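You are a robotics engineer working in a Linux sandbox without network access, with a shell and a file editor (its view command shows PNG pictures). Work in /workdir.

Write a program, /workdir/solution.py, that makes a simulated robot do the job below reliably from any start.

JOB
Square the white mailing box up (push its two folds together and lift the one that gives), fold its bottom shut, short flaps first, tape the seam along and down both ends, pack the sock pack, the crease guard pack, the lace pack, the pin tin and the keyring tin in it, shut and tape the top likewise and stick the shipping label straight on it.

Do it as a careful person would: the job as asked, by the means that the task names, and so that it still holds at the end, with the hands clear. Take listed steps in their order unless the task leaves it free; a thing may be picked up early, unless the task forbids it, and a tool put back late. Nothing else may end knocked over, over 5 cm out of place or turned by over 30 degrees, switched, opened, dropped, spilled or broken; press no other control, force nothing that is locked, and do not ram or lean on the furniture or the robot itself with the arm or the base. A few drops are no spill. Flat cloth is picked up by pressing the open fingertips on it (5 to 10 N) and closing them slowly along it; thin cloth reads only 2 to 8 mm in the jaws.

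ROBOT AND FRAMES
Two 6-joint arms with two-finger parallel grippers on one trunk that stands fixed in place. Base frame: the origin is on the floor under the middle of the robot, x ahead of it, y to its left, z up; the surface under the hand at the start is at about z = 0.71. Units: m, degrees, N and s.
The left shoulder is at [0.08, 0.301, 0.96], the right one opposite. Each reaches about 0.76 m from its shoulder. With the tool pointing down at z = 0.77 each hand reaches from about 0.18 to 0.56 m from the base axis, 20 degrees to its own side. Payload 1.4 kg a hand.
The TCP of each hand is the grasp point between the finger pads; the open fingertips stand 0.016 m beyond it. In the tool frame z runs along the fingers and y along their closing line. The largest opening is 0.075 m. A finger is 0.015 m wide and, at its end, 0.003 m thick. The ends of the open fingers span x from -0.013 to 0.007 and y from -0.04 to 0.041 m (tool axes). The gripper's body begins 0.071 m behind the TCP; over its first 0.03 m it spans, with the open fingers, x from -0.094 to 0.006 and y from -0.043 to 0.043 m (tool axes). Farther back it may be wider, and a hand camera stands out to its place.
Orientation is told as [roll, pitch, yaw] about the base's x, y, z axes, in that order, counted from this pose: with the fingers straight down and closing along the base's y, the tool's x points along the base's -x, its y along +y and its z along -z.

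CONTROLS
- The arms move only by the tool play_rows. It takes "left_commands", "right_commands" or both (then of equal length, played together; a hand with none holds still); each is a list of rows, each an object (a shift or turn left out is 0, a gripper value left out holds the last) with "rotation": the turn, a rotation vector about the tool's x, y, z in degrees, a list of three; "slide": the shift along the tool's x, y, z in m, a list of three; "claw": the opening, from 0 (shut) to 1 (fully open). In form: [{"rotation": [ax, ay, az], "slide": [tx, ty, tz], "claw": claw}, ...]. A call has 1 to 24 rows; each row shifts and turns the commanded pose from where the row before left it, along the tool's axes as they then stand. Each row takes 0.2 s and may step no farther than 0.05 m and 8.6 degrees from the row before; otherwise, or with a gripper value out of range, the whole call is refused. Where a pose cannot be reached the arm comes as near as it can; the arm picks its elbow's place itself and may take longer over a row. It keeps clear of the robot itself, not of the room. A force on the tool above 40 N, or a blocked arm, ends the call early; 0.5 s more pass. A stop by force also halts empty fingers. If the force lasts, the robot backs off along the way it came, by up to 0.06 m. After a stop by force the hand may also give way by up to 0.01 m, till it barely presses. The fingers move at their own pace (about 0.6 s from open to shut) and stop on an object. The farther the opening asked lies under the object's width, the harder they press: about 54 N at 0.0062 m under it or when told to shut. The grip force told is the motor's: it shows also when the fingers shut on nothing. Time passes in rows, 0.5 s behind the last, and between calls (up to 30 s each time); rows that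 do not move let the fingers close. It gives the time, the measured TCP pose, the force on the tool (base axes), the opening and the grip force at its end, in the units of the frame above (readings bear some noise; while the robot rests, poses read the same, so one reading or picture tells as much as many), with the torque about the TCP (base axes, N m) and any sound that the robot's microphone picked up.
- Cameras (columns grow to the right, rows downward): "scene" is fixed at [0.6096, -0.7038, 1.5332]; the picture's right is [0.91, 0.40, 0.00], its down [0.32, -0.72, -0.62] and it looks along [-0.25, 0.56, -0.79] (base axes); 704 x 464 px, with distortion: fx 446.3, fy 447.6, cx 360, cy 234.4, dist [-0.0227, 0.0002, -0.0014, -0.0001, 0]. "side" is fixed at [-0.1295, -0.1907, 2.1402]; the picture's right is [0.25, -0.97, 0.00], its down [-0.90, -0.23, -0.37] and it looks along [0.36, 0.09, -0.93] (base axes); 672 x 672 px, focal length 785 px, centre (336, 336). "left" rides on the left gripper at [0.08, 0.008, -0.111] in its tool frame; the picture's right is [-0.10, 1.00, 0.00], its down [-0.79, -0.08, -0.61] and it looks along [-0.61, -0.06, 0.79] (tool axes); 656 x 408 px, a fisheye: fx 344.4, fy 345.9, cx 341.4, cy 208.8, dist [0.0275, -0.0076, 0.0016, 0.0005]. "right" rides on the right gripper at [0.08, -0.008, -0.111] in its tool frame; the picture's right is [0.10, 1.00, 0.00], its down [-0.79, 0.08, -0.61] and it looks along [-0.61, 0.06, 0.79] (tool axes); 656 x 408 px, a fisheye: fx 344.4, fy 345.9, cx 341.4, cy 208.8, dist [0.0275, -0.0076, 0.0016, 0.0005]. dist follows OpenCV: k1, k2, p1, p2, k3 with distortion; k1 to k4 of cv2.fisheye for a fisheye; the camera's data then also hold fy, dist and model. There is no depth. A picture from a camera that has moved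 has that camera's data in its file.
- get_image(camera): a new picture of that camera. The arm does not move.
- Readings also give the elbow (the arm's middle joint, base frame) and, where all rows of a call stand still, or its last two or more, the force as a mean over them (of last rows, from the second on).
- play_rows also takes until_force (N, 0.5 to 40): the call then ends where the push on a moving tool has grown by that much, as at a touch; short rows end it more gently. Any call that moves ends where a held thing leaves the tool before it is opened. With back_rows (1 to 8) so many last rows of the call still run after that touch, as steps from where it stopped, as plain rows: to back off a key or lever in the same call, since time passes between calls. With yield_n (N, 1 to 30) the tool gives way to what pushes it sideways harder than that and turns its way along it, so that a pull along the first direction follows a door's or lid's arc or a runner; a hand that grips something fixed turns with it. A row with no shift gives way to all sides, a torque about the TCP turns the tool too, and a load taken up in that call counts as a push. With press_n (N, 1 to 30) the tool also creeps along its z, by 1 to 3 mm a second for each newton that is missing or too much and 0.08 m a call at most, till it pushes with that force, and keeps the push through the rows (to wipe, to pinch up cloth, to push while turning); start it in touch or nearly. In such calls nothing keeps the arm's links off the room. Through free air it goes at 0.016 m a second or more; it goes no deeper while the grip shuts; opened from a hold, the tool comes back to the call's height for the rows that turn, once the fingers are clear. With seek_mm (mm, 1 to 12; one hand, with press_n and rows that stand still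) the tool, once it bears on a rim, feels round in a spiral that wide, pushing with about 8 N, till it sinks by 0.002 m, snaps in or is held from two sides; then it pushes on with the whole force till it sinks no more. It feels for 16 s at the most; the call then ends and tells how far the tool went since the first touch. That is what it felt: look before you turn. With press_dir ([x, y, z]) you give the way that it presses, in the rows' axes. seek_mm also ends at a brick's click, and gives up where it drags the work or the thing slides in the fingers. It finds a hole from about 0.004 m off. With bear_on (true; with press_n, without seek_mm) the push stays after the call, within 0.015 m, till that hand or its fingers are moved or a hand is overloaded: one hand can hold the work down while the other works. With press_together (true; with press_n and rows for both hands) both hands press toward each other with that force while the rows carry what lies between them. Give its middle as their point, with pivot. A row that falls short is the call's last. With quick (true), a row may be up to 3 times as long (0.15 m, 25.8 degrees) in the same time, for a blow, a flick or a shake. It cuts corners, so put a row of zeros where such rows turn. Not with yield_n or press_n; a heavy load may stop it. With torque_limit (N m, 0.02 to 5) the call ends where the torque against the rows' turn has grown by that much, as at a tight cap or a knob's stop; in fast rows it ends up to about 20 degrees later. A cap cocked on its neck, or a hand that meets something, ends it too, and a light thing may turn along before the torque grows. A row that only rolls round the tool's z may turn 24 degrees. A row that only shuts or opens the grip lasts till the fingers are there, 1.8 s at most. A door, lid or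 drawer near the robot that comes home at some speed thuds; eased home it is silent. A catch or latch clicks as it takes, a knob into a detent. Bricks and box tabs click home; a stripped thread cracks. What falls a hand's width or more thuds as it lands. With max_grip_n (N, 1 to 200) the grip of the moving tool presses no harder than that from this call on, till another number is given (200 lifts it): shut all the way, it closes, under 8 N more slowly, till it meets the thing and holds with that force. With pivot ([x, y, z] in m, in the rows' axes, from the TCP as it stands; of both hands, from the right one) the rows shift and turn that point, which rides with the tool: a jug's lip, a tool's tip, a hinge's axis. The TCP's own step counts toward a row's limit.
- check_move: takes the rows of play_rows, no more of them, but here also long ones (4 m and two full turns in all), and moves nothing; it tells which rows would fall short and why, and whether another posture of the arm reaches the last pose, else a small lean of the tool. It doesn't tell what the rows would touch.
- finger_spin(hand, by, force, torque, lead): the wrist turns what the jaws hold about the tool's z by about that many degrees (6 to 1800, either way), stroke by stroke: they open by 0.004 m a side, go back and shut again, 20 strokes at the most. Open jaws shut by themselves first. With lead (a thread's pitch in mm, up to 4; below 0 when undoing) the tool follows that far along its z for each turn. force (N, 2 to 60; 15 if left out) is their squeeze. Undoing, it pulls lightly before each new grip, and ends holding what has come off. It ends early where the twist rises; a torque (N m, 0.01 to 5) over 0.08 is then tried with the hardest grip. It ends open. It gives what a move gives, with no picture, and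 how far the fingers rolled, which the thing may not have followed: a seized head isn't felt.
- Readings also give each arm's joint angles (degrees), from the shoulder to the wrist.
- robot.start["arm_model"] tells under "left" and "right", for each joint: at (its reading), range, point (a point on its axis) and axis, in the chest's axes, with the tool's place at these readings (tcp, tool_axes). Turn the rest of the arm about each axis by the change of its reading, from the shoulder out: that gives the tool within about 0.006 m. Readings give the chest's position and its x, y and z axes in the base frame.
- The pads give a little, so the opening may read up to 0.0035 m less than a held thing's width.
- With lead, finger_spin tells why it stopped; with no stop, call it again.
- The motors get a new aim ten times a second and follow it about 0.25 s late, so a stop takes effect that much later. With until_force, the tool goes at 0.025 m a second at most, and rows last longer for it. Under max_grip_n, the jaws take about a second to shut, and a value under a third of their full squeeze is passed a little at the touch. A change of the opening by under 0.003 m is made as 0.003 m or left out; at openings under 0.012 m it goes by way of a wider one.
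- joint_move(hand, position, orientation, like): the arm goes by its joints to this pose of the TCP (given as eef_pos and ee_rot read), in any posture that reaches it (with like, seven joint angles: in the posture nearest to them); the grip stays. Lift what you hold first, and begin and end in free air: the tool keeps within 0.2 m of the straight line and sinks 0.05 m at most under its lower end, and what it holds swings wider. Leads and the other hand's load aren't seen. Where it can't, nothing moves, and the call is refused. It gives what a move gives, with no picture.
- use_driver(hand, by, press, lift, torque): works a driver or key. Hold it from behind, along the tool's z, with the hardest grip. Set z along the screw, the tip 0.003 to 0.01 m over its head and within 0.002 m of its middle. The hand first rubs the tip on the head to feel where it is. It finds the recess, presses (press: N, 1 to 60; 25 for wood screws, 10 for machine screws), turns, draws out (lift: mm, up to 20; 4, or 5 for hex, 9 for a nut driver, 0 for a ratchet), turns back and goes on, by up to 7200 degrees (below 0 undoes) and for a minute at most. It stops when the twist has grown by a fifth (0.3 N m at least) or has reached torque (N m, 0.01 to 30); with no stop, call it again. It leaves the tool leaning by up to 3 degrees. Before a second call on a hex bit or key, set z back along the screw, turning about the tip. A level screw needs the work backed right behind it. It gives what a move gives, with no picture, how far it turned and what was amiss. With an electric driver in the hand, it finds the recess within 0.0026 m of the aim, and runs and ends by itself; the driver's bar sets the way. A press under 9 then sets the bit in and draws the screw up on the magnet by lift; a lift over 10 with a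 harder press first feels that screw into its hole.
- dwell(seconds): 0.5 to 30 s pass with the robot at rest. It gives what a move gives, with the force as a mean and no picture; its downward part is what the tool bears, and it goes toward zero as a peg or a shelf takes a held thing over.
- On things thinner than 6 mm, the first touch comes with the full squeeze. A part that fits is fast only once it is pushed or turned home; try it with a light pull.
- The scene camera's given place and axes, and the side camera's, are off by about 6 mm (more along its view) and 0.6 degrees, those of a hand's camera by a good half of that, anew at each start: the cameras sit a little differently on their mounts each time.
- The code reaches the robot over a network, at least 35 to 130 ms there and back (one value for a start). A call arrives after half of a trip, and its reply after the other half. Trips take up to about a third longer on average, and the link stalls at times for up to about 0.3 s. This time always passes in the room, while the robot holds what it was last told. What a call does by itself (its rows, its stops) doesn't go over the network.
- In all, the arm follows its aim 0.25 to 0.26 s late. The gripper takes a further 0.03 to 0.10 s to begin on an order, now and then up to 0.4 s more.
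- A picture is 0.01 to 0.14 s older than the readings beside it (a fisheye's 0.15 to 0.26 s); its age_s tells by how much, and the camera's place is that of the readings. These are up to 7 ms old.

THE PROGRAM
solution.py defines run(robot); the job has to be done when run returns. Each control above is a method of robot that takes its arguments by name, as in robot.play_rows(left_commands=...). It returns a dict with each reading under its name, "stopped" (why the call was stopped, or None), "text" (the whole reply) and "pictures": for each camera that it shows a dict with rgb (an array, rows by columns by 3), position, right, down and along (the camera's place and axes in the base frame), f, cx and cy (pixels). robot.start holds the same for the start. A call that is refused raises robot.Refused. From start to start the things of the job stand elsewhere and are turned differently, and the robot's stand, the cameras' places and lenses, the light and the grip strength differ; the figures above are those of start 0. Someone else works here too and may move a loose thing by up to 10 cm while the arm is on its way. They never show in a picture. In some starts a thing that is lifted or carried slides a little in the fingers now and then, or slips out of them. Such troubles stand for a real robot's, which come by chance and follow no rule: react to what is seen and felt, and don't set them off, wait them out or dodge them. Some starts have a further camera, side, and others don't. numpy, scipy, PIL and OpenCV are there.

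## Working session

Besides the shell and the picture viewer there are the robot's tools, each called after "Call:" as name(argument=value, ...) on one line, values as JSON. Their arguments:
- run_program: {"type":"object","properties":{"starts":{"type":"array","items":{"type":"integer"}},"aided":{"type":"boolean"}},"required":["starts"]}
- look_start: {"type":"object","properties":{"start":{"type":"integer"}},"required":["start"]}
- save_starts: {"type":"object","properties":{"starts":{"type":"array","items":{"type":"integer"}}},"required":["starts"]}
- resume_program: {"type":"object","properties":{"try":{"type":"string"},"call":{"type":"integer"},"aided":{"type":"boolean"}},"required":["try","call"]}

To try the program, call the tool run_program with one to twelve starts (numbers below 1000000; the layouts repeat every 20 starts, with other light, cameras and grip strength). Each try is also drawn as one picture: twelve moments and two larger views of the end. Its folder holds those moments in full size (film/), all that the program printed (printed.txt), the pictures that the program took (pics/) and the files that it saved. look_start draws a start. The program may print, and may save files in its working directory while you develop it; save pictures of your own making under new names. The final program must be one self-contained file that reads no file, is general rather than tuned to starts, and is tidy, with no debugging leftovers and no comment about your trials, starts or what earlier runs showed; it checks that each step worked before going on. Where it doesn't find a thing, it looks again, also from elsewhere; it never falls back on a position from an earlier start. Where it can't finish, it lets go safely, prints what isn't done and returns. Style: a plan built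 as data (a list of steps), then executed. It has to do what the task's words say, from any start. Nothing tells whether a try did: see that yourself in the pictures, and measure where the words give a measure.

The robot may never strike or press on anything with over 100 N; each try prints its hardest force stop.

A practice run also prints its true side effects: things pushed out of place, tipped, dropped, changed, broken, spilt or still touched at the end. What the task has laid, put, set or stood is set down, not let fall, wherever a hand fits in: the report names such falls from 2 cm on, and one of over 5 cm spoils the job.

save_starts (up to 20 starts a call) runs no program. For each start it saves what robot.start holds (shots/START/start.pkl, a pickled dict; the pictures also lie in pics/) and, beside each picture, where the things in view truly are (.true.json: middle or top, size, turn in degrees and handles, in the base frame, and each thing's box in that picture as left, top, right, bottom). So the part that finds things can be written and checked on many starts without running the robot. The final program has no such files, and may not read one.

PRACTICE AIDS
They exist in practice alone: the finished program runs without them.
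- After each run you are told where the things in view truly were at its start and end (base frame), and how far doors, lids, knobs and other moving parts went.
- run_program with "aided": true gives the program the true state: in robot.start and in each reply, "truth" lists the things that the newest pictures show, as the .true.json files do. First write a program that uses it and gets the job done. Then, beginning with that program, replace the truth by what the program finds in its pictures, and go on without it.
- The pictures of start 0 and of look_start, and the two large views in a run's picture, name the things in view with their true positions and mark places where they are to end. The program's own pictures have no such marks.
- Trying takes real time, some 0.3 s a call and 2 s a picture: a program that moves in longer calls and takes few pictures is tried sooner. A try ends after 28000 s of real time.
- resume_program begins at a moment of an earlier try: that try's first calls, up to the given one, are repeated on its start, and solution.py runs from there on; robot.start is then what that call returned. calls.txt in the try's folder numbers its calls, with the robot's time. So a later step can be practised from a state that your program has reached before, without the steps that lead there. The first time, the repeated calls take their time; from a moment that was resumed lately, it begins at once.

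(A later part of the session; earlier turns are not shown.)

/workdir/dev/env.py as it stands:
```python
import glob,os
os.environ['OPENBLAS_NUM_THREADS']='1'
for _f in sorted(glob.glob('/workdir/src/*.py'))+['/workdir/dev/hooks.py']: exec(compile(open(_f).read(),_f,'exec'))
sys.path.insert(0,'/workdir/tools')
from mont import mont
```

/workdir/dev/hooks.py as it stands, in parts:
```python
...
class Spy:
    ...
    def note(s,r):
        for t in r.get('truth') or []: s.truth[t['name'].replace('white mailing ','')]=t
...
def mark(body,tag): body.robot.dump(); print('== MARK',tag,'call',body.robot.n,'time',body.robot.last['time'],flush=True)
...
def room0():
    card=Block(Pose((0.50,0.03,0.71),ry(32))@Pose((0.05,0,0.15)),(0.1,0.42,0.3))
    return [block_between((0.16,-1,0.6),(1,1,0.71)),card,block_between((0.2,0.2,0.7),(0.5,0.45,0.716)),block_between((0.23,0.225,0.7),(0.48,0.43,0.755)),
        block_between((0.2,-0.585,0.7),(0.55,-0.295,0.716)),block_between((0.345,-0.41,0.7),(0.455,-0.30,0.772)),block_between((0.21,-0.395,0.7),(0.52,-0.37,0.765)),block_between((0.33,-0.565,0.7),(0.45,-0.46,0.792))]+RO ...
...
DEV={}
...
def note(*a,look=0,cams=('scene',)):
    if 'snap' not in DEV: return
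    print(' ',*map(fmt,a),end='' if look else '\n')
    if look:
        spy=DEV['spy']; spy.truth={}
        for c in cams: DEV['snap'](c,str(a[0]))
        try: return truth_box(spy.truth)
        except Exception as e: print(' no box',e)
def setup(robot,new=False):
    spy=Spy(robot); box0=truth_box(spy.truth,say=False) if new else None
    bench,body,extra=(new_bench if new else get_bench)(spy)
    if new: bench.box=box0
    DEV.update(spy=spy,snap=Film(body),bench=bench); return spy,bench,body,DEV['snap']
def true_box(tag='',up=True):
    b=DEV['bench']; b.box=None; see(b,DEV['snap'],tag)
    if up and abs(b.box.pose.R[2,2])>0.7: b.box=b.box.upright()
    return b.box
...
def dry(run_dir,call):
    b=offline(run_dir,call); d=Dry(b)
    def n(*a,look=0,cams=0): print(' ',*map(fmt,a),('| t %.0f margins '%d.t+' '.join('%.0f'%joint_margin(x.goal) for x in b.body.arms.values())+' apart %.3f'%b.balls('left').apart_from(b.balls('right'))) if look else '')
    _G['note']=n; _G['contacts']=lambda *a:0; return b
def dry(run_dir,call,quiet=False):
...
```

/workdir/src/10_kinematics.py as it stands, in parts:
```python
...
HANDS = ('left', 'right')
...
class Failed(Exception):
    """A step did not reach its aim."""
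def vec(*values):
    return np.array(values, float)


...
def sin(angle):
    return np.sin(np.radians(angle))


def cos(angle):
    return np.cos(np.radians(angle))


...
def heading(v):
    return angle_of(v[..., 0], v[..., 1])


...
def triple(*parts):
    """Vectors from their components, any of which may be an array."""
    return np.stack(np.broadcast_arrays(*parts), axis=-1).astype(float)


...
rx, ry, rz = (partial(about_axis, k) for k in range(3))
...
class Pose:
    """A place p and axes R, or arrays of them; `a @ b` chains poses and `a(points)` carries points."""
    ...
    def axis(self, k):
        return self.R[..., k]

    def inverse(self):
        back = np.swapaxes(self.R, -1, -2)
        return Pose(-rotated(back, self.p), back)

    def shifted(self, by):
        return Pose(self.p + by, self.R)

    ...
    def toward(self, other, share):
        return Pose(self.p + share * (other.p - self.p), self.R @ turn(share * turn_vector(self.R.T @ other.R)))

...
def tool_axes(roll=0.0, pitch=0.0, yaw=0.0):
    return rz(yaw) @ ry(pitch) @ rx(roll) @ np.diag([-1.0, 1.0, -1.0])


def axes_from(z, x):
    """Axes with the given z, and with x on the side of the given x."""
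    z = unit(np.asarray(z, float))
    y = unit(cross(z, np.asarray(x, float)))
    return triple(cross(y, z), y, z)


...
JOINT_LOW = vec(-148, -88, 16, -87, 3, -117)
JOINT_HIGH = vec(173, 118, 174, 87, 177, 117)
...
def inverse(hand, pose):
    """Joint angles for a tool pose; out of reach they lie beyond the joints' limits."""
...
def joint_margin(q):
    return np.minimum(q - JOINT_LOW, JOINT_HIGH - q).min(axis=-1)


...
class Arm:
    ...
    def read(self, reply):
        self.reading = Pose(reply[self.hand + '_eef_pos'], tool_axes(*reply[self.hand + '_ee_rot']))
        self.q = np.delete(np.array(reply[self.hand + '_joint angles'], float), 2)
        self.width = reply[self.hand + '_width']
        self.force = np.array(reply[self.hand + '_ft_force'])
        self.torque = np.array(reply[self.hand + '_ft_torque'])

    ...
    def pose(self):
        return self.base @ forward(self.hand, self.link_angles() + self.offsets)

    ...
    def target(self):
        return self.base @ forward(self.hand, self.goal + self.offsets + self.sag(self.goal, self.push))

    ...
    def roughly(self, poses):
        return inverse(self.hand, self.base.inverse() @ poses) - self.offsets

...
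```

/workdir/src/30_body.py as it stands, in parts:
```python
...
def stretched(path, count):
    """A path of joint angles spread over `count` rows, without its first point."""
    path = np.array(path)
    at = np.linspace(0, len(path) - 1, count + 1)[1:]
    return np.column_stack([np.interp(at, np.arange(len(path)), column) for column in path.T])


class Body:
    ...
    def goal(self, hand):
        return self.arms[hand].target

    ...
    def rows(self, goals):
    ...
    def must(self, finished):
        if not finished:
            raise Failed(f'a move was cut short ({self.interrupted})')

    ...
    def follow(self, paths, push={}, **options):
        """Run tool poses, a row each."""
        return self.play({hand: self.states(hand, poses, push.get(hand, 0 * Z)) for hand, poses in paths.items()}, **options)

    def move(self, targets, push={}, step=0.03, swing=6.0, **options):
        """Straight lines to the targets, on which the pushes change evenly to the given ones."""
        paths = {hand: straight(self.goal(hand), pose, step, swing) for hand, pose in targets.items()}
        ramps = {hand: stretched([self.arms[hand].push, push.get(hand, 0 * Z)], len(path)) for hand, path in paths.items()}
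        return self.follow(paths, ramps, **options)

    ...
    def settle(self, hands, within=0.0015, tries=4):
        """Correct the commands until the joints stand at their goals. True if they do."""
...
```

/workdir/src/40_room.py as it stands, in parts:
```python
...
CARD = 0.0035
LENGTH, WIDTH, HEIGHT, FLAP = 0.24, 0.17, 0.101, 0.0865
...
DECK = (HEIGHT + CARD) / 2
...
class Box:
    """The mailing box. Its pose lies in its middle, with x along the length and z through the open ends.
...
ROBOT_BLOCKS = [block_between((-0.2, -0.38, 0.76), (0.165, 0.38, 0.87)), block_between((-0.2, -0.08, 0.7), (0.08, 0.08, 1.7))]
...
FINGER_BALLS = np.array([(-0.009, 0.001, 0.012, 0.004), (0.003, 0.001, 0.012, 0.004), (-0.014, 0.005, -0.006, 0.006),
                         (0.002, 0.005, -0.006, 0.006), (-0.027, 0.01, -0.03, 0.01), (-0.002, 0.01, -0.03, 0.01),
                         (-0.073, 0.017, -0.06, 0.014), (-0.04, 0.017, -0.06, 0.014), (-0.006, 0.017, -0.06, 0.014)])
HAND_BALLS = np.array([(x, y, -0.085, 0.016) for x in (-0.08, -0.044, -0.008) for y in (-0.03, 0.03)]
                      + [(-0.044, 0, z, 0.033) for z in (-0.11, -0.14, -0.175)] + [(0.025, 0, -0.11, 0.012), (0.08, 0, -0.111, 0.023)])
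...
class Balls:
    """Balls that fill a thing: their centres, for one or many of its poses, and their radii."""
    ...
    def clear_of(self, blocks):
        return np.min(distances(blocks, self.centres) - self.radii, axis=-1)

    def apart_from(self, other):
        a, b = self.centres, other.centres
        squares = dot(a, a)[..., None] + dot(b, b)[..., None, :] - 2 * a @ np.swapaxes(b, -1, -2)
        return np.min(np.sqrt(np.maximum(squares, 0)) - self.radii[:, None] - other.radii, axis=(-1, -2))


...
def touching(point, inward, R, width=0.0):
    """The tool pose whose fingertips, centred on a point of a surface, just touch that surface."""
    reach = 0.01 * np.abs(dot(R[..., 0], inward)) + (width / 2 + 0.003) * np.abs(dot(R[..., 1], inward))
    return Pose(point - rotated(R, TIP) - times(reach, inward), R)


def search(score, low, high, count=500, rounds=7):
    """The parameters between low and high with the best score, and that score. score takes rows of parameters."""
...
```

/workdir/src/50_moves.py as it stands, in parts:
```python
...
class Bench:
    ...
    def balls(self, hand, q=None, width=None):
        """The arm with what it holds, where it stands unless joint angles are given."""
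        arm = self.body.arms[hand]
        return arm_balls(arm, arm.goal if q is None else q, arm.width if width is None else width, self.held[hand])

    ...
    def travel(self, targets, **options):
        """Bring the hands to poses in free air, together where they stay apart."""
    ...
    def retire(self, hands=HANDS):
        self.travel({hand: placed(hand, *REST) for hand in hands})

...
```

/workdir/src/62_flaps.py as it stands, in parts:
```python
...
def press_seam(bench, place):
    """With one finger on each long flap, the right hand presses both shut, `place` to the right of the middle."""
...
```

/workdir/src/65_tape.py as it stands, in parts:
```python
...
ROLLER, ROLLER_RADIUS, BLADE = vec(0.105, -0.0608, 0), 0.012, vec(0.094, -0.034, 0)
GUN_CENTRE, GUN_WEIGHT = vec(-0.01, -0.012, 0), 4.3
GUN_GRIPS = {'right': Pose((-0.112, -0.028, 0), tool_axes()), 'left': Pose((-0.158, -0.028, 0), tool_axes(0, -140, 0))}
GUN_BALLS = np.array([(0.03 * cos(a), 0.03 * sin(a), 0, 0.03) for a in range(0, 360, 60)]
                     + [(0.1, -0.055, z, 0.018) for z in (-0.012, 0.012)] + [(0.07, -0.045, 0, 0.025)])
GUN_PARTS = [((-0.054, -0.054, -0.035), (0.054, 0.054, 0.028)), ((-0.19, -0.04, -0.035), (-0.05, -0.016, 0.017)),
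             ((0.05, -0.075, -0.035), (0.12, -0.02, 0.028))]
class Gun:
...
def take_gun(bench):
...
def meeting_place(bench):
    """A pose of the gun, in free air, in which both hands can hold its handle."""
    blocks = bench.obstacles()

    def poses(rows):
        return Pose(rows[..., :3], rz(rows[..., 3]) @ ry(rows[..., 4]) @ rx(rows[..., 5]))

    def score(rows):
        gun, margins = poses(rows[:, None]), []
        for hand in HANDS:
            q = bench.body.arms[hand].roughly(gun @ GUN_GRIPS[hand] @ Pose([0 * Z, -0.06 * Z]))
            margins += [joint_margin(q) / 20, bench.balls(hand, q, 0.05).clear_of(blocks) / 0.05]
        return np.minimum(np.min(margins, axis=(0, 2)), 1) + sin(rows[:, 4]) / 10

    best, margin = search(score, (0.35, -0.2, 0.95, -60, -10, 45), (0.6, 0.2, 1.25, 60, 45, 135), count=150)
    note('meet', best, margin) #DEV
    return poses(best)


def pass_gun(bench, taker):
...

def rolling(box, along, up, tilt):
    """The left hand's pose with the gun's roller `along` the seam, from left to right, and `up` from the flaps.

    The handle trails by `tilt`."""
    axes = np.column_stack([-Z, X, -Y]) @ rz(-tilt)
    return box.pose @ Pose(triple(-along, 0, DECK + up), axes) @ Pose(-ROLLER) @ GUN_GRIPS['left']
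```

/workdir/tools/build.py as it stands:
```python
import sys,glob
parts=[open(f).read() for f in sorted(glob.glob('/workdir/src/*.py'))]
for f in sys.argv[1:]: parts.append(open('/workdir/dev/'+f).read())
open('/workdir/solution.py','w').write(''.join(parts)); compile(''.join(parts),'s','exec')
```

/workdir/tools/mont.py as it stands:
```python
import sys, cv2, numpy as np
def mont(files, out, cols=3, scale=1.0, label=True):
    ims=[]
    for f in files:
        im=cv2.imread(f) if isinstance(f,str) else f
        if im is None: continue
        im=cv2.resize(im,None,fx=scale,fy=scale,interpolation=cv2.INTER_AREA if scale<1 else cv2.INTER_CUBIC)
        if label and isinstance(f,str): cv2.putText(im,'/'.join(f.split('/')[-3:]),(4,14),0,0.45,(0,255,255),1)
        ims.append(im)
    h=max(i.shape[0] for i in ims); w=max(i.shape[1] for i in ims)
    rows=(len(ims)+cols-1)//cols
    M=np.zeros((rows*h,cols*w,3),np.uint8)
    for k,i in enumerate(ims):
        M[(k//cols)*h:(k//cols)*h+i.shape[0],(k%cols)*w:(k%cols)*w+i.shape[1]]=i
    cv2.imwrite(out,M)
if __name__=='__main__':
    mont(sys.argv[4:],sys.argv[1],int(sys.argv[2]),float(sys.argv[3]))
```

View /workdir/view/a.png

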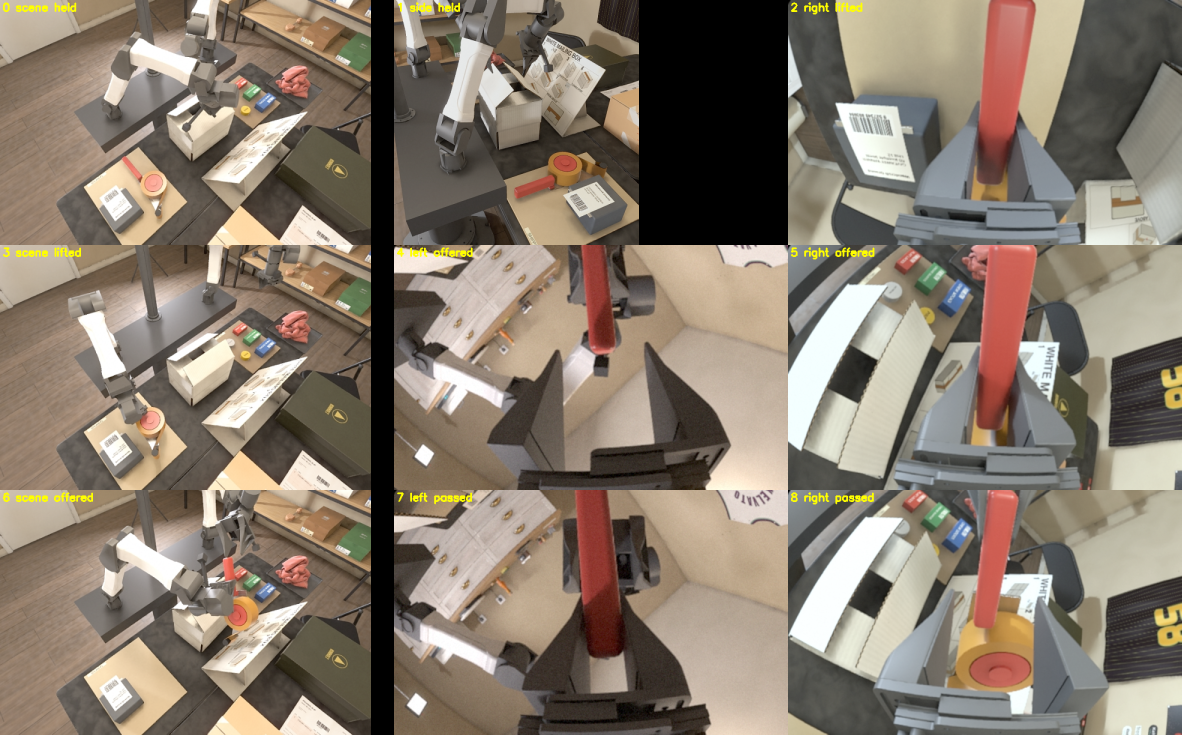

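```bash
cd /workdir; python3 - <<'E'
import re
s=open('src/65_tape.py').read()
s=s.replace("GUN_GRIPS = {'right': Pose((-0.112, -0.028, 0), tool_axes()), 'left': Pose((-0.158, -0.028, 0), tool_axes(0, -140, 0))}",
"GUN_GRIPS = {'right': Pose((-0.1, -0.028, 0), tool_axes(0, 10, 0)), 'left': Pose((-0.172, -0.028, 0), tool_axes(0, -60, 0) @ rz(180))}")
s=s.replace("+ [(0.1, -0.055, z, 0.018) for z in (-0.012, 0.012)] + [(0.07, -0.045, 0, 0.025)])",
"+ [(0.1, -0.055, z, 0.018) for z in (-0.012, 0.012)] + [(0.07, -0.045, 0, 0.025)])\nHANDLE_BALLS = np.array([(x, -0.028, 0, 0.018) for x in (-0.07, -0.1, -0.13)])")
i=s.index('def rolling(')
s=s[:i]+'''def taping(box, along, up, lead):
    """The left hand's pose with the gun's roller `along` the seam, to the left, and `up` from the flaps.

    The handle goes ahead by the angle `lead`."""
    axes = np.column_stack([-Z, -X, Y]) @ rz(lead)
    return box.pose @ Pose(triple(along, 0, DECK + up), axes) @ Pose(-ROLLER) @ GUN_GRIPS['left']
'''
open('src/65_tape.py','w').write(s)
E
cat > dev/t9.py <<'E'
exec(open('/workdir/dev/env.py').read())
print(GUN_GRIPS['left'].R, axes_from(vec(sin(60),0,-cos(60)),vec(cos(60),0,sin(60))))
b=dry('/workdir/runs/057_start40',180); L,R=(b.body.arms[h] for h in HANDS); e=LENGTH/2+CARD; r=.012
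G=np.vstack([GUN_BALLS,HANDLE_BALLS]); b.held['left']=np.column_stack([GUN_GRIPS['left'].inverse()(G[:,:3]),G[:,3]])
for z in (.846,.762):
 for x,y in ((.31,-.05),(.40,-.05)):
  box=Box(Pose((x,y,z),rz(90)))
  for w in (0,.06):
    def score(rows):
        lead=rows[:,5:6]
        qL=L.roughly(taping(box,np.array([-e-r-.02,-e-r,-e-r,-e+.02]),np.array([-.02,-.02,.012,.014]),lead)); BL=b.balls('left',qL,.022)
        A=box.pose.R@tool_axes(0,0,-90); A=rz(rows[:,2])@A@ry(rows[:,3])@rx(rows[:,4]*(w==0))
        P=touching(box.pose(triple(rows[:,0],rows[:,1],DECK)),-Z,A,w); q=R.roughly(P)[:,None]; B=b.balls('right',q,w)
        m=np.stack(np.broadcast_arrays(B.apart_from(BL)/.03,joint_margin(q)/12,joint_margin(qL)/12,B.clear_of(ROBOT_BLOCKS)/.015))
        score.m=m.min(2)[:,0]; return np.minimum(m.min((0,2)),1)-rows[:,1]*4
    best,s=search(score,(-.1+w/3,0,-120,-16,-16,20),(.1,.072-w/6,120,16,16,45),count=200); score(best[None]); print(z,x,y,w,best,score.m)
E
python3 dev/t9.py
```

```text
[[ 0.5    0.     0.866]
 [ 0.    -1.     0.   ]
 [ 0.866  0.    -0.5  ]] [[ 0.5    0.     0.866]
 [ 0.    -1.     0.   ]
 [ 0.866  0.    -0.5  ]]
0.846 0.31 -0.05 0 [ -0.1     0.072 112.448   2.545  16.     42.675] [0.963 3.208 3.372 3.662]
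0.846 0.31 -0.05 0.06 [  0.048   0.    -38.714  15.809  -2.867  45.   ] [0.261 1.379 3.701 7.659]
0.846 0.4 -0.05 0 [ -0.1     0.069 112.135   7.169  16.     41.741] [1.001 3.52  3.141 6.54 ]
0.846 0.4 -0.05 0.06 [  0.042   0.    -43.042  16.    -11.208  45.   ] [ 0.068  0.267  3.673 10.472]
0.762 0.31 -0.05 0 [ -0.085   0.072  88.758 -10.341  16.     40.262] [0.848 2.257 4.499 1.51 ]
0.762 0.31 -0.05 0.06 [  0.053   0.    -38.725  16.    -13.508  45.   ] [0.377 2.718 4.213 7.778]
0.762 0.4 -0.05 0 [ -0.1     0.068 113.091   8.929  16.     44.715] [1.01  3.407 5.025 4.46 ]
0.762 0.4 -0.05 0.06 [  0.1     0.062 120.     15.857   8.481  23.696] [0.729 0.867 0.734 3.384]
```

```bash
cd /workdir; python3 - <<'E'
s=open('src/65_tape.py').read()
s=s.replace("+ [(0.07, -0.045, 0, 0.025)])\nHANDLE_BALLS = np.array([(x, -0.028, 0, 0.018) for x in (-0.07, -0.1, -0.13)])","+ [(0.07, -0.045, 0, 0.025)])")
s=s.replace("best, margin = search(score, (0.35, -0.2, 0.95, -60, -10, 45), (0.6, 0.2, 1.25, 60, 45, 135), count=150)","best, margin = search(score, (0.3, -0.25, 0.95, -180, -30, -180), (0.6, 0.25, 1.25, 180, 80, 180), count=400)")
s+='''

def roll_along(bench, legs):
    """Run the roller through legs of (along, up, lead, push along, push up), steering it to stay on the seam.

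    Where the right hand bears on the box, it pushes back."""
    body, box, arm = bench.body, bench.box, bench.body.arms['left']
    inside, hold, bearing = box.pose.inverse(), body.goal('right'), body.arms['right'].push[2] * Z
    for along, up, lead, *push in legs:
        aside = inside(arm.target(arm.contact))[1] - 0.6 * inside(arm.pose(arm.contact))[1]
        start, end = body.goal('left'), taping(box, along, up, lead).shifted(aside * box.pose.axis(1))
        paths = {'left': [start.toward(end, share) for share in (0.25, 0.5, 0.75, 1)]}
        pushes = {'left': stretched([arm.push, push[0] * box.pose.axis(0) + push[1] * Z], 4)}
        if bearing.any():
            paths['right'], pushes['right'] = [hold] * 4, bearing - pushes['left'] * (1, 1, 0)
        body.must(body.follow(paths, pushes, rest=1))
        note('leg', round(along * 1000), round(up * 1000), lead, *push, ((inside(arm.pose(arm.contact)) - DECK * Z) * 1000).round(), body.sounds[-1]) #DEV
        if np.linalg.norm(arm.miss) > 0.03:
            raise Failed('the tape gun ran off the box')
'''
open('src/65_tape.py','w').write(s)
E
cat > dev/x26.py <<'E'
GUN0=Pose((0.3996,-0.3551,0.745))
C=('scene','side')
def room1(bench):
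    bench.fixtures=room0()[:5]+room0()[7:8]
    bench.things['gun']=Gun(GUN0)
def go(bench,live=True):
    body=bench.body; room1(bench); bench.retire(); take_gun(bench); note('lifted',look=1,cams=('right','scene'))
    pass_gun(bench,'left'); note('passed',look=1,cams=('left','right','scene'))
    if live: mark(body,'passed'); true_box('again')
    box=bench.box; e=LENGTH/2+CARD; r=ROLLER_RADIUS
    bench.travel({'left':taping(box,0.1,0.09,45)}); press_seam(bench,0.065)
    body.move({'left':taping(box,0.075,r+0.012,45)},step=0.015); body.settle(['left'])
    note('ready',look=1,cams=C)
    if live: mark(body,'ready')
    roll_along(bench,[(.075,r,45,0,-.5),(.075,r,45,0,-6),(.093,r,48,0,-6),(e-.012,r,52,0,-6),(e-.012,r,54,0,-.5)])
    note('edge',look=1,cams=C)
    roll_along(bench,[(e,r+.004,56,0,0),(e+r+.005,r/2,57,0,0),(e+r+.005,-.015,57,0,0),(e+r,-.015,57,-.5,0),(e+r,-.015,57,-4,0),(e+r,-.03,57,-4,0),(e+r,-.05,57,-4,0),(e+r,-.05,57,-1,0)])
    note('down',look=1,cams=C)
    if live: mark(body,'down')
    for t in (51,46,41,36):
        roll_along(bench,[(e+r+.002,-.052,t,0,0)])
        if 'snap' in body.sounds[-1]: break
    note('cut',look=1,cams=C)
    roll_along(bench,[(e+r+.03,-.045,45,0,0)]); body.move({'left':body.goal('left').shifted(0.1*Z)},step=0.015)
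    note('away',look=1,cams=C)
    if live: mark(body,'away')
def run(robot):
    spy,bench,body,snap=setup(robot); true_box('start'); go(bench)
E
cat > dev/t1.py <<'E'
exec(open('/workdir/dev/env.py').read()); exec(open('/workdir/dev/x26.py').read())
b=dry('/workdir/runs/054_start40',129); print(b.box.pose.p,heading(b.box.pose.axis(0))); go(b,False)
E
python3 dev/t1.py | grep -v leg
```

```text
[ 0.34  -0.031  0.846] 87.94167232213964
  handle right 0 
  lifted | t 12 jl 12 rooml 66 jr 11 roomr 13 apart 71
  meet [  0.562   0.046   1.237 -72.784  26.364 118.057] 1.044 
  offered | t 25 jr 21 roomr 45 apart 78 jl 14 rooml 187
  handle left 0 
  passed | t 32 jl 27 rooml 181 apart 5 jr 20 roomr 79Traceback (most recent call last):
  File "/workdir/dev/t1.py", line 2, in <module>
    b=dry('/workdir/runs/054_start40',129); print(b.box.pose.p,heading(b.box.pose.axis(0))); go(b,False)
                                                                                             ~~^^^^^^^^^
  File "<string>", line 11, in go
  File "/workdir/src/50_moves.py", line 59, in travel
    goals = {hand: body.states(hand, [pose])[0, :6] for hand, pose in targets.items()}
                   ~~~~~~~~~~~^^^^^^^^^^^^^^
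  File "/workdir/src/30_body.py", line 114, in states
    raise Failed(f'the {hand} hand cannot reach where it has to go')
Failed: the left hand cannot reach where it has to go
```

```bash
cd /workdir; cat > dev/t7.py <<'E'
exec(open('/workdir/dev/env.py').read())
b=dry('/workdir/runs/054_start40',129); a=b.body.arms['left']; e=LENGTH/2+CARD
def m(q):
    d=np.minimum(q-JOINT_LOW,JOINT_HIGH-q); return '%4.0f(%d)'%(d.min(),d.argmin()+1)
for x,y,z in ((.34,-.03,.846),(.31,-.03,.846),(.31,.03,.846),(.40,.03,.846),(.31,.03,.762)):
  box=Box(Pose((x,y,z),rz(90))); print(x,y,z)
  for al,up in ((-e-.03,-.02),(-e-.03,.06),(.075,.012),(.075,.09),(e,.016),(e+.015,0),(e+.012,-.05),(e+.04,-.04),(e+.04,.05)):
    print('  %6.3f %6.3f'%(al,up),*[m(a.roughly(taping(box,al,up,t))) for t in (15,25,35,45,55,65,75)])
E
python3 dev/t7.py
```

```text
0.34 -0.03 0.846
  -0.153 -0.020  -61(3)    1(4)   34(4)   54(4)   53(3)   35(3)   20(3)
  -0.153  0.060  -82(3)  -59(3)    6(4)   35(4)   55(4)   51(3)   32(3)
   0.075  0.012   -7(4)    9(4)   17(4)   23(4)   25(4)   19(5)   11(5)
   0.075  0.090  -56(3)  -37(4)   -6(4)    4(4)    7(4)    6(4)   -3(4)
   0.123  0.016   -5(4)    5(4)   10(4)   11(4)    9(4)    2(4)   -9(4)
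   0.139  0.000    1(4)    8(4)   12(4)   12(4)    8(4)    0(4)  -11(4)
   0.136 -0.050   15(4)   21(4)   24(4)   24(4)   20(4)   12(4)   -1(4)
   0.164 -0.040   12(4)   16(4)   17(4)   15(4)   10(4)    1(4)  -11(4)
   0.164  0.050  -33(4)   -9(4)   -5(4)   -7(4)  -11(4)  -19(4)  -28(4)
0.31 -0.03 0.846
  -0.153 -0.020  -57(3)    8(4)   35(4)   53(4)   48(3)   30(3)   14(3)
  -0.153  0.060  -79(3)  -55(3)   10(4)   35(4)   54(4)   47(3)   28(3)
   0.075  0.012   -5(4)    8(4)   16(4)   20(4)   19(4)   14(4)    4(4)
   0.075  0.090  -52(3)  -35(4)   -5(4)    2(4)    2(4)   -3(4)  -14(4)
   0.123  0.016   -5(4)    5(4)    8(4)    7(4)    2(4)   -5(4)  -15(4)
   0.139  0.000    1(4)    8(4)   10(4)    7(4)    1(4)   -6(4)  -15(4)
   0.136 -0.050   14(4)   19(4)   21(4)   19(4)   14(4)    5(4)   -5(4)
   0.164 -0.040   11(4)   15(4)   14(4)   10(4)    4(4)   -5(4)  -14(4)
   0.164  0.050  -20(4)   -9(4)   -7(4)  -11(4)  -17(4)  -24(4)  -31(4)
0.31 0.03 0.846
  -0.153 -0.020  -37(3)   16(4)   35(4)   50(4)   45(3)   29(3)   14(3)
  -0.153  0.060  -69(3)  -39(3)   13(4)   32(4)   48(4)   43(5)   28(3)
   0.075  0.012   -3(4)    5(4)    7(4)    5(4)   -0(4)   -8(4)  -17(4)
   0.075  0.090  -50(4)  -38(4)  -15(4)  -14(4)  -19(4)  -26(4)  -33(4)
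   0.123  0.016   -5(4)   -1(4)   -2(4)   -7(4)  -14(4)  -21(4)  -28(4)
   0.139  0.000   -1(4)    2(4)   -1(4)   -7(4)  -14(4)  -21(4)  -28(4)
   0.136 -0.050   12(4)   14(4)   11(4)    5(4)   -2(4)  -10(4)  -19(4)
   0.164 -0.040    9(4)    8(4)    4(4)   -3(4)  -10(4)  -18(4)  -26(4)
   0.164  0.050  -20(4)  -17(4)  -20(4)  -26(4)  -32(4)  -38(4)  -43(4)
0.4 0.03 0.846
  -0.153 -0.020  -55(3)    7(4)   33(4)   51(4)   52(5)   40(5)   30(5)
  -0.153  0.060  -78(3)  -57(3)    2(4)   31(4)   50(4)   40(5)   30(5)
   0.075  0.012  -11(4)    4(4)   11(4)   15(4)   15(4)   11(4)   -1(4)
   0.075  0.090  -60(3)  -47(3)  -33(4)  -10(4)   -5(4)   -7(4)  -17(4)
   0.123  0.016  -11(4)   -1(4)    3(4)    3(4)   -1(4)   -8(4)  -22(4)
   0.139  0.000   -2(4)    3(4)    5(4)    4(4)   -1(4)  -10(4)  -24(4)
   0.136 -0.050   14(4)   17(4)   18(4)   17(4)   11(4)    1(4)  -14(4)
   0.164 -0.040   10(4)   12(4)   11(4)    8(4)    1(4)  -10(4)  -26(4)
   0.164  0.050  -40(4)  -35(4)  -22(4)  -20(4)  -24(4)  -33(4)  -45(4)
0.31 0.03 0.762
  -0.153 -0.020   17(4)   37(4)   54(4)   44(3)   28(3)   14(3)    7(3)
  -0.153  0.060  -35(3)   17(4)   36(4)   51(4)   44(3)   28(3)   13(3)
   0.075  0.012   19(4)   24(4)   26(4)   24(4)   19(4)   10(4)   -1(4)
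   0.075  0.090   -1(4)    6(4)    9(4)    7(4)    1(4)   -7(4)  -16(4)
   0.123  0.016   17(4)   19(4)   17(4)   12(4)    5(4)   -4(4)  -13(4)
   0.139  0.000   19(4)   21(4)   18(4)   12(4)    5(4)   -4(4)  -14(4)
   0.136 -0.050   30(4)   32(4)   29(4)   24(4)   17(4)    6(4)   -6(4)
   0.164 -0.040   27(4)   26(4)   23(4)   16(4)    8(4)   -2(4)  -14(4)
   0.164  0.050    7(4)    7(4)    2(4)   -4(4)  -12(4)  -19(4)  -27(4)
```

```bash
cd /workdir; cat > dev/t7.py <<'E'
exec(open('/workdir/dev/env.py').read())
b=dry('/workdir/runs/054_start40',129); a=b.body.arms['left']; e=LENGTH/2+CARD
K=np.array([(-e-.03,-.02,40),(-e,.018,40),(.075,.03,42),(e,.016,45),(e+.017,0,50),(e+.017,-.015,55),(e+.012,-.05,55),(e+.03,-.045,40)])
for be,gx in ((45,-.172),(50,-.172),(55,-.172),(60,-.172),(60,-.13)):
  GUN_GRIPS['left']=Pose((gx, -0.028, 0), tool_axes(0, -be, 0) @ rz(180)); print(be,gx)
  for z in (.846,.762):
    print('  ',z,' || '.join(' | '.join(' '.join('%3.0f'%joint_margin(a.roughly(taping(Box(Pose((x,y,z),rz(h))),*K.T))).min() for h in (75,90,105)) for y in (-.08,-.03,.02)) for x in (.31,.40)))
E
python3 dev/t7.py; cat > dev/t8.py <<'E'
exec(open('/workdir/dev/env.py').read())
def hb(P,w):
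    f=np.repeat(FINGER_BALLS+(0,w/2,0,0),2,axis=0); f[::2,1]*=-1; h=np.vstack([f,HAND_BALLS]); return Balls(P(h[:,:3]),h[:,3])
def L(x,be): return Pose((x,-0.028,0),axes_from(vec(sin(be),0,-cos(be)),vec(cos(be),0,sin(be))))
def L2(x,be): return Pose((x,-0.028,0),tool_axes(0,-be,0))
def R(x,be): return Pose((x,-0.028,0),tool_axes(0,-be,0))
def gap(l,r):
    a=min(hb(l@Pose(-d*Z),w).apart_from(hb(r,0.022)) for d in (0,.02,.04) for w in (.022,.06)); b=min(hb(r@Pose(-d*Z),w).apart_from(hb(l,0.022)) for d in (0,.02,.04,.06) for w in (.022,.05)); return a,b
def roll(r,w=0.045):
    B=hb(r,w); c=B.centres; d=np.stack([np.hypot(c[:,0],c[:,1])-0.053,np.abs(c[:,2])-0.028]); return (np.linalg.norm(d.clip(0),axis=0)+d.max(0).clip(None,0)-B.radii).min()
for xr,br in ((-.10,-10),(-.105,-15),(-.11,-20),(-.115,-25),(-.09,-5)):
    print('R',xr,br,'roll %.0f'%(1000*roll(R(xr,br))),' '.join('%d:%.0f/%.0f'%(be,*(1000*np.array(gap(L(-.172,be),R(xr,br))))) for be in (45,50,55,60,65,70,80)))
E
python3 dev/t8.py
```

```text
45 -0.172
   0.846  26  29  17 |  22  23  -2 |  10  13  -9 ||  28  35  28 |  24  29  33 |  18  24  26
   0.762  26  20  11 |  22  23  16 |  21  21  10 ||  28  33   9 |  24  29  15 |  22  24  25
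50 -0.172
   0.846  25  28  14 |  16  19  -4 |  -1   4 -11 ||  27  33  31 |  18  28  31 |   2  24  26
   0.762  25  26  13 |  23  24  14 |  18  23   8 ||  27  33  13 |  24  28  21 |  23  24  26
55 -0.172
   0.846  19  26  10 |   5  11  -6 | -10  -3 -14 ||  16  31  35 |   4  25  30 | -25  14  21
   0.762  26  27  16 |  24  25  12 |   8  16   5 ||  27  31  18 |  25  27  26 |   9  25  26
60 -0.172
   0.846  10  18   6 |  -4   4  -9 | -19  -9 -16 ||   2  25  31 | -20  16  24 | -45   4  13
   0.762  27  28  19 |  14  23  10 |   0  10   3 ||  27  30  23 |  13  27  29 |  -5  23  27
60 -0.13
   0.846  23  30  27 |  11  19  10 |  -4   5  -3 ||  19  33  32 |   8  29  34 |  -8  19  28
   0.762  27  27   8 |  27  27  17 |  14  24  17 ||  28  33  16 |  27  29  22 |  13  27  29
R -0.1 -10 roll 4 45:-10/-10 50:1/1 55:12/12 60:23/23 65:33/33 70:44/44 80:48/48
R -0.105 -15 roll -3 45:-5/-5 50:6/6 55:18/18 60:29/29 65:40/40 70:42/42 80:42/42
R -0.11 -20 roll -11 45:1/1 50:12/12 55:24/24 60:35/35 65:36/36 70:36/36 80:36/36
R -0.115 -25 roll -18 45:7/7 50:19/19 55:30/30 60:30/30 65:30/30 70:30/30 80:30/30
R -0.09 -5 roll -2 45:-8/-10 50:2/2 55:12/12 60:22/22 65:33/33 70:43/43 80:59/59
```

```bash
cd /workdir; python3 - <<'E'
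s=open('dev/x26.py').read()
s=s.replace("bench.travel({'left':taping(box,0.1,0.09,45)}); press_seam(bench,0.065)","bench.retire(['right']); bench.travel({'left':taping(box,0.09,0.075,45).shifted(0.0*X)}) if 0 else None; press_seam(bench,0.065); bench.travel({'left':taping(box,0.075,0.045,45)})")
s=s.replace("(.093,r,48,0,-6),(e-.012,r,52,0,-6),(e-.012,r,54,0,-.5)","(.093,r,45,0,-6),(e-.012,r,45,0,-6),(e-.012,r,45,0,-.5)").replace("(e,r+.004,56,0,0),(e+r+.005,r/2,57,0,0),(e+r+.005,-.015,57,0,0)","(e,r+.004,47,0,0),(e+r+.005,r/2,52,0,0),(e+r+.005,-.015,57,0,0)").replace("0,-6)","0,-5)")
s=s.replace("roll_along(bench,[(e+r+.03,-.045,45,0,0)]); body.move({'left':body.goal('left').shifted(0.1*Z)},step=0.015)","roll_along(bench,[(e+r+.03,-.045,40,0,0),(e+r+.03,-.02,40,0,0)]); body.move({'right':body.goal('right').shifted(0.04*Z)},step=0.008); bench.retire(['right']); bench.travel({'left':taping(box,-e-r-.03,-.02,40)})")
open('dev/x26.py','w').write(s)
E
python3 dev/t1.py | grep -v leg; python3 tools/build.py hooks.py x26.py
```

```text
[ 0.34  -0.031  0.846] 87.94167232213964
  handle right 0 
  lifted | t 12 jl 12 rooml 66 jr 11 roomr 13 apart 71
  meet [  0.562   0.046   1.237 -72.784  26.364 118.057] 1.044 
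  offered | t 25 jr 21 roomr 45 apart 78 jl 14 rooml 187
  handle left 0 
  passed | t 32 jl 27 rooml 181 apart 5 jr 20 roomr 79
  ready | t 55 jr 12 roomr 82 apart 37 jl 14 rooml 140
  edge | t 62 jl 14 rooml 157 jr 31 roomr 118 apart 51
  down | t 74 jl 6 rooml 138 jr 31 roomr 118 apart 89
  cut | t 80 jl 18 rooml 131 jr 31 roomr 118 apart 95
  away | t 93 jl 11 rooml 94 jr 12 roomr 118 apart 104
```

Call:
resume_program(try="054_start40", call=129, aided=true)

```text
start 40: the program ran to its end; ended at 376 s after 81 calls; force stops 0; side effects: tape gun is still touched; tape gun does not stay where it was left; picture: runs/063_start40/film.png
truly, at the start (base frame, m): white mailing box middle [0.335, 0.035, 0.712], turned -90.0 degrees; sock pack middle [0.445, 0.37, 0.735], turned -90.0 degrees; white mailing box inside top [0.29, 0.035, 0.798], turned -90.0 degrees; crease guard pack middle [0.35, 0.375, 0.733], turned -90.0 degrees; lace pack middle [0.26, 0.38, 0.729], turned -90.0 degrees; pin tin middle [0.405, 0.25, 0.729], turned -90.0 degrees; keyring tin middle [0.29, 0.255, 0.727], turned -90.0 degrees; shipping label middle [0.37, -0.512, 0.791], turned -90.0 degrees; white mailing box front bottom flap middle [0.241, 0.035, 0.712], turned to 0.0 degrees (shut 90.0, open 0.0); white mailing box left bottom flap middle [0.245, 0.07, 0.719], turned to 0.0 degrees (shut 90.0, open 0.0); white mailing box left wall middle [0.335, 0.07, 0.719], turned to 2.0 degrees (shut 90.0, open 0.0); white mailing box back bottom flap middle [0.241, -0.135, 0.722], turned to 0.0 degrees (shut 90.0, open 0.0); white mailing box back wall middle [0.335, -0.135, 0.722], turned to 178.0 degrees (shut 90.0, open 0.0); white mailing box right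 bottom flap middle [0.245, -0.17, 0.715], turned to -0.0 degrees (shut 90.0, open 0.0); white mailing box right wall middle [0.335, -0.17, 0.715], turned to 2.0 degrees (shut 90.0, open 0.0); white mailing box front top flap middle [0.429, 0.035, 0.712], turned to 0.0 degrees (shut 90.0, open 0.0)
truly, at the end (base frame, m): white mailing box middle [0.246, -0.028, 0.846], turned -94.0 degrees; sock pack middle [0.445, 0.37, 0.735], turned -90.0 degrees; white mailing box inside top [0.333, -0.035, 0.891], turned -94.0 degrees; crease guard pack middle [0.35, 0.375, 0.733], turned -90.0 degrees; lace pack middle [0.26, 0.38, 0.729], turned -90.0 degrees; pin tin middle [0.405, 0.25, 0.729], turned -90.0 degrees; keyring tin middle [0.29, 0.255, 0.727], turned -90.0 degrees; shipping label middle [0.37, -0.512, 0.791], turned -90.0 degrees; red tape gun middle [0.337, -0.147, 1.016], turned -92.0 degrees; white mailing box back bottom flap middle [0.376, -0.038, 0.897], turned to 90.3 degrees (shut 90.0, open 0.0); white mailing box front bottom flap middle [0.289, -0.031, 0.897], turned to 90.3 degrees (shut 90.0, open 0.0); white mailing box right bottom flap middle [0.327, -0.113, 0.892], turned to 91.0 degrees (shut 90.0, open 0.0); white mailing box left bottom flap middle [0.339, 0.044, 0.892], turned to 91.0 degrees (shut 90.0, open 0.0); label feeder middle [0.396, -0.512, 0.753], turned -90.0 degrees; white mailing box back wall middle [0.42, -0.042, 0.846], turned to 90.1 degrees (shut 90.0, open 0.0); white mailing box right wall middle [0.324, -0.156, 0.846], turned to 89.9 degrees (shut 90.0, open 0.0)
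truly, parts that move: white mailing box front bottom flap turns from 90 (shut) to 0 (open) degrees: 0 at the start, 0 to 90.3 on the way, 90.3 at the end; white mailing box left bottom flap turns from 90 (shut) to 0 (open) degrees: 0 at the start, 0 to 149.6 on the way, 91 at the end; white mailing box left wall turns from 90 (shut) to 0 (open) degrees: 2 at the start, 2 to 135 on the way, 89.9 at the end; white mailing box back bottom flap turns from 90 (shut) to 0 (open) degrees: 0 at the start, 0 to 90.3 on the way, 90.3 at the end; white mailing box back wall turns from 90 (shut) to 0 (open) degrees: 178 at the start, 45 to 178 on the way, 90.1 at the end; white mailing box right bottom flap turns from 90 (shut) to 0 (open) degrees: -0 at the start, -0 to 149.5 on the way, 91 at the end; white mailing box right wall turns from 90 (shut) to 0 (open) degrees: 2 at the start, 2 to 135 on the way, 89.9 at the end; white mailing box front top flap turns from 90 (shut) to 0 (open) degrees: 0 at the start, 0 to 0.8 on the way, 0.8 at the end
== RESUMED 137
  start   box [ 0.338 -0.03   0.846] u [ 0.05  1.   -0.  ] w [-0. -0. -1.] yaw 87.0 corner 90.0 fit mm 0.6/9 B:91,90,52,50 T:0,0,1,0
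  handle right 0.0219
  lifted   box [ 0.338 -0.029  0.846] u [ 0.05  1.   -0.  ] w [-0. -0. -1.] yaw 87.0 corner 90.0 fit mm 0.8/4 B:0,90,0,0 T:0,-0,0,0
  meet [  0.595   0.071   1.215 -72.59   25.388 120.216] 1.043
  offered   box [ 0.338 -0.03   0.847] u [ 0.06  1.   -0.01] w [ 0.   -0.01 -1.  ] yaw 86.8 corner 90.0 fit mm 0.2/3 B:91,0,0,50 T:0,0,0,0
  handle left 0.0219
  passed   box [ 0.338 -0.03   0.846] u [ 0.05  1.   -0.  ] w [ 0. -0. -1.] yaw 87.1 corner 90.0 fit mm 0.5/7 B:91,90,52,50 T:0,0,0,0
== MARK passed call 171 time 297.3
  again   box [ 0.338 -0.03   0.846] u [ 0.05  1.   -0.  ] w [ 0. -0. -1.] yaw 87.1 corner 90.0 fit mm 0.5/7 B:91,90,52,50 T:0,0,0,0
  ready   box [ 0.338 -0.029  0.846] u [ 0.05  1.   -0.  ] w [-0. -0. -1.] yaw 87.0 corner 90.1 fit mm 0.7/9 B:91,91,90,90 T:0,-0,0,0
== MARK ready call 188 time 330.8
  leg 75 12 45 0 -0.5 [75. -3. 15.] None
  leg 75 12 45 0 -5 [73. -2. 16.] rip
  leg 93 12 45 0 -5 [84.  5. 15.] rip
  leg 112 12 45 0 -5 [100.   6.  16.] None
  leg 112 12 45 0 -0.5 [103.   4.  13.] None
  edge   box [ 0.338 -0.029  0.846] u [ 0.05  1.   -0.  ] w [-0. -0. -1.] yaw 87.0 corner 90.1 fit mm 0.8/9 B:91,91,90,90 T:0,-0,0,0
  leg 124 16 47 0 0 [119.  -0.  13.] None
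  leg 140 6 52 0 0 [141.  -1.   2.] None
  leg 140 -15 57 0 0 [143.   1. -23.] None
  leg 136 -15 57 -0.5 0 [143.  -3. -24.] None
  leg 136 -15 57 -4 0 [142.  -2. -25.] rip
  leg 136 -30 57 -4 0 [142.   2. -40.] rip
  leg 136 -50 57 -4 0 [141.   2. -58.] None
  leg 136 -50 57 -1 0 [140.   2. -58.] None
  down   box [ 0.338 -0.029  0.846] u [ 0.05  1.   -0.  ] w [-0. -0. -1.] yaw 87.0 corner 90.1 fit mm 0.8/9 B:91,91,90,90 T:0,-0,0,0
== MARK down call 205 time 352.6
  leg 138 -52 51 0 0 [139.  -7. -56.] None
  leg 138 -52 46 0 0 [139.  -3. -54.] None
  leg 138 -52 41 0 0 [139.   1. -54.] None
  leg 138 -52 36 0 0 [140.  -3. -54.] None
  cut   box [ 0.338 -0.029  0.846] u [ 0.05  1.   -0.  ] w [-0. -0. -1.] yaw 87.0 corner 90.1 fit mm 0.8/9 B:91,91,90,90 T:0,-0,0,0
  leg 166 -45 40 0 0 [170.   7. -52.] None
  leg 166 -20 40 0 0 [171.   1. -27.] None
  !! 216 375.4 play_rows {'heard': 'snap'} None
  away   box [ 0.333 -0.035  0.846] u [ 0.08  1.   -0.  ] w [ 0. -0. -1.] yaw 85.6 corner 90.1 fit mm 0.7/7 B:91,91,90,90 T:0,0,0,0
== MARK away call 218 time 375.4
```

```bash
cd /workdir; tools/z 3 side 200 130 520 450 1.3 2 3 4 5 6; cp view/a.png view/b.png; tools/z 3 scene 280 60 520 300 1.7 4 5 6 7 8
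```

```text
5
5
```

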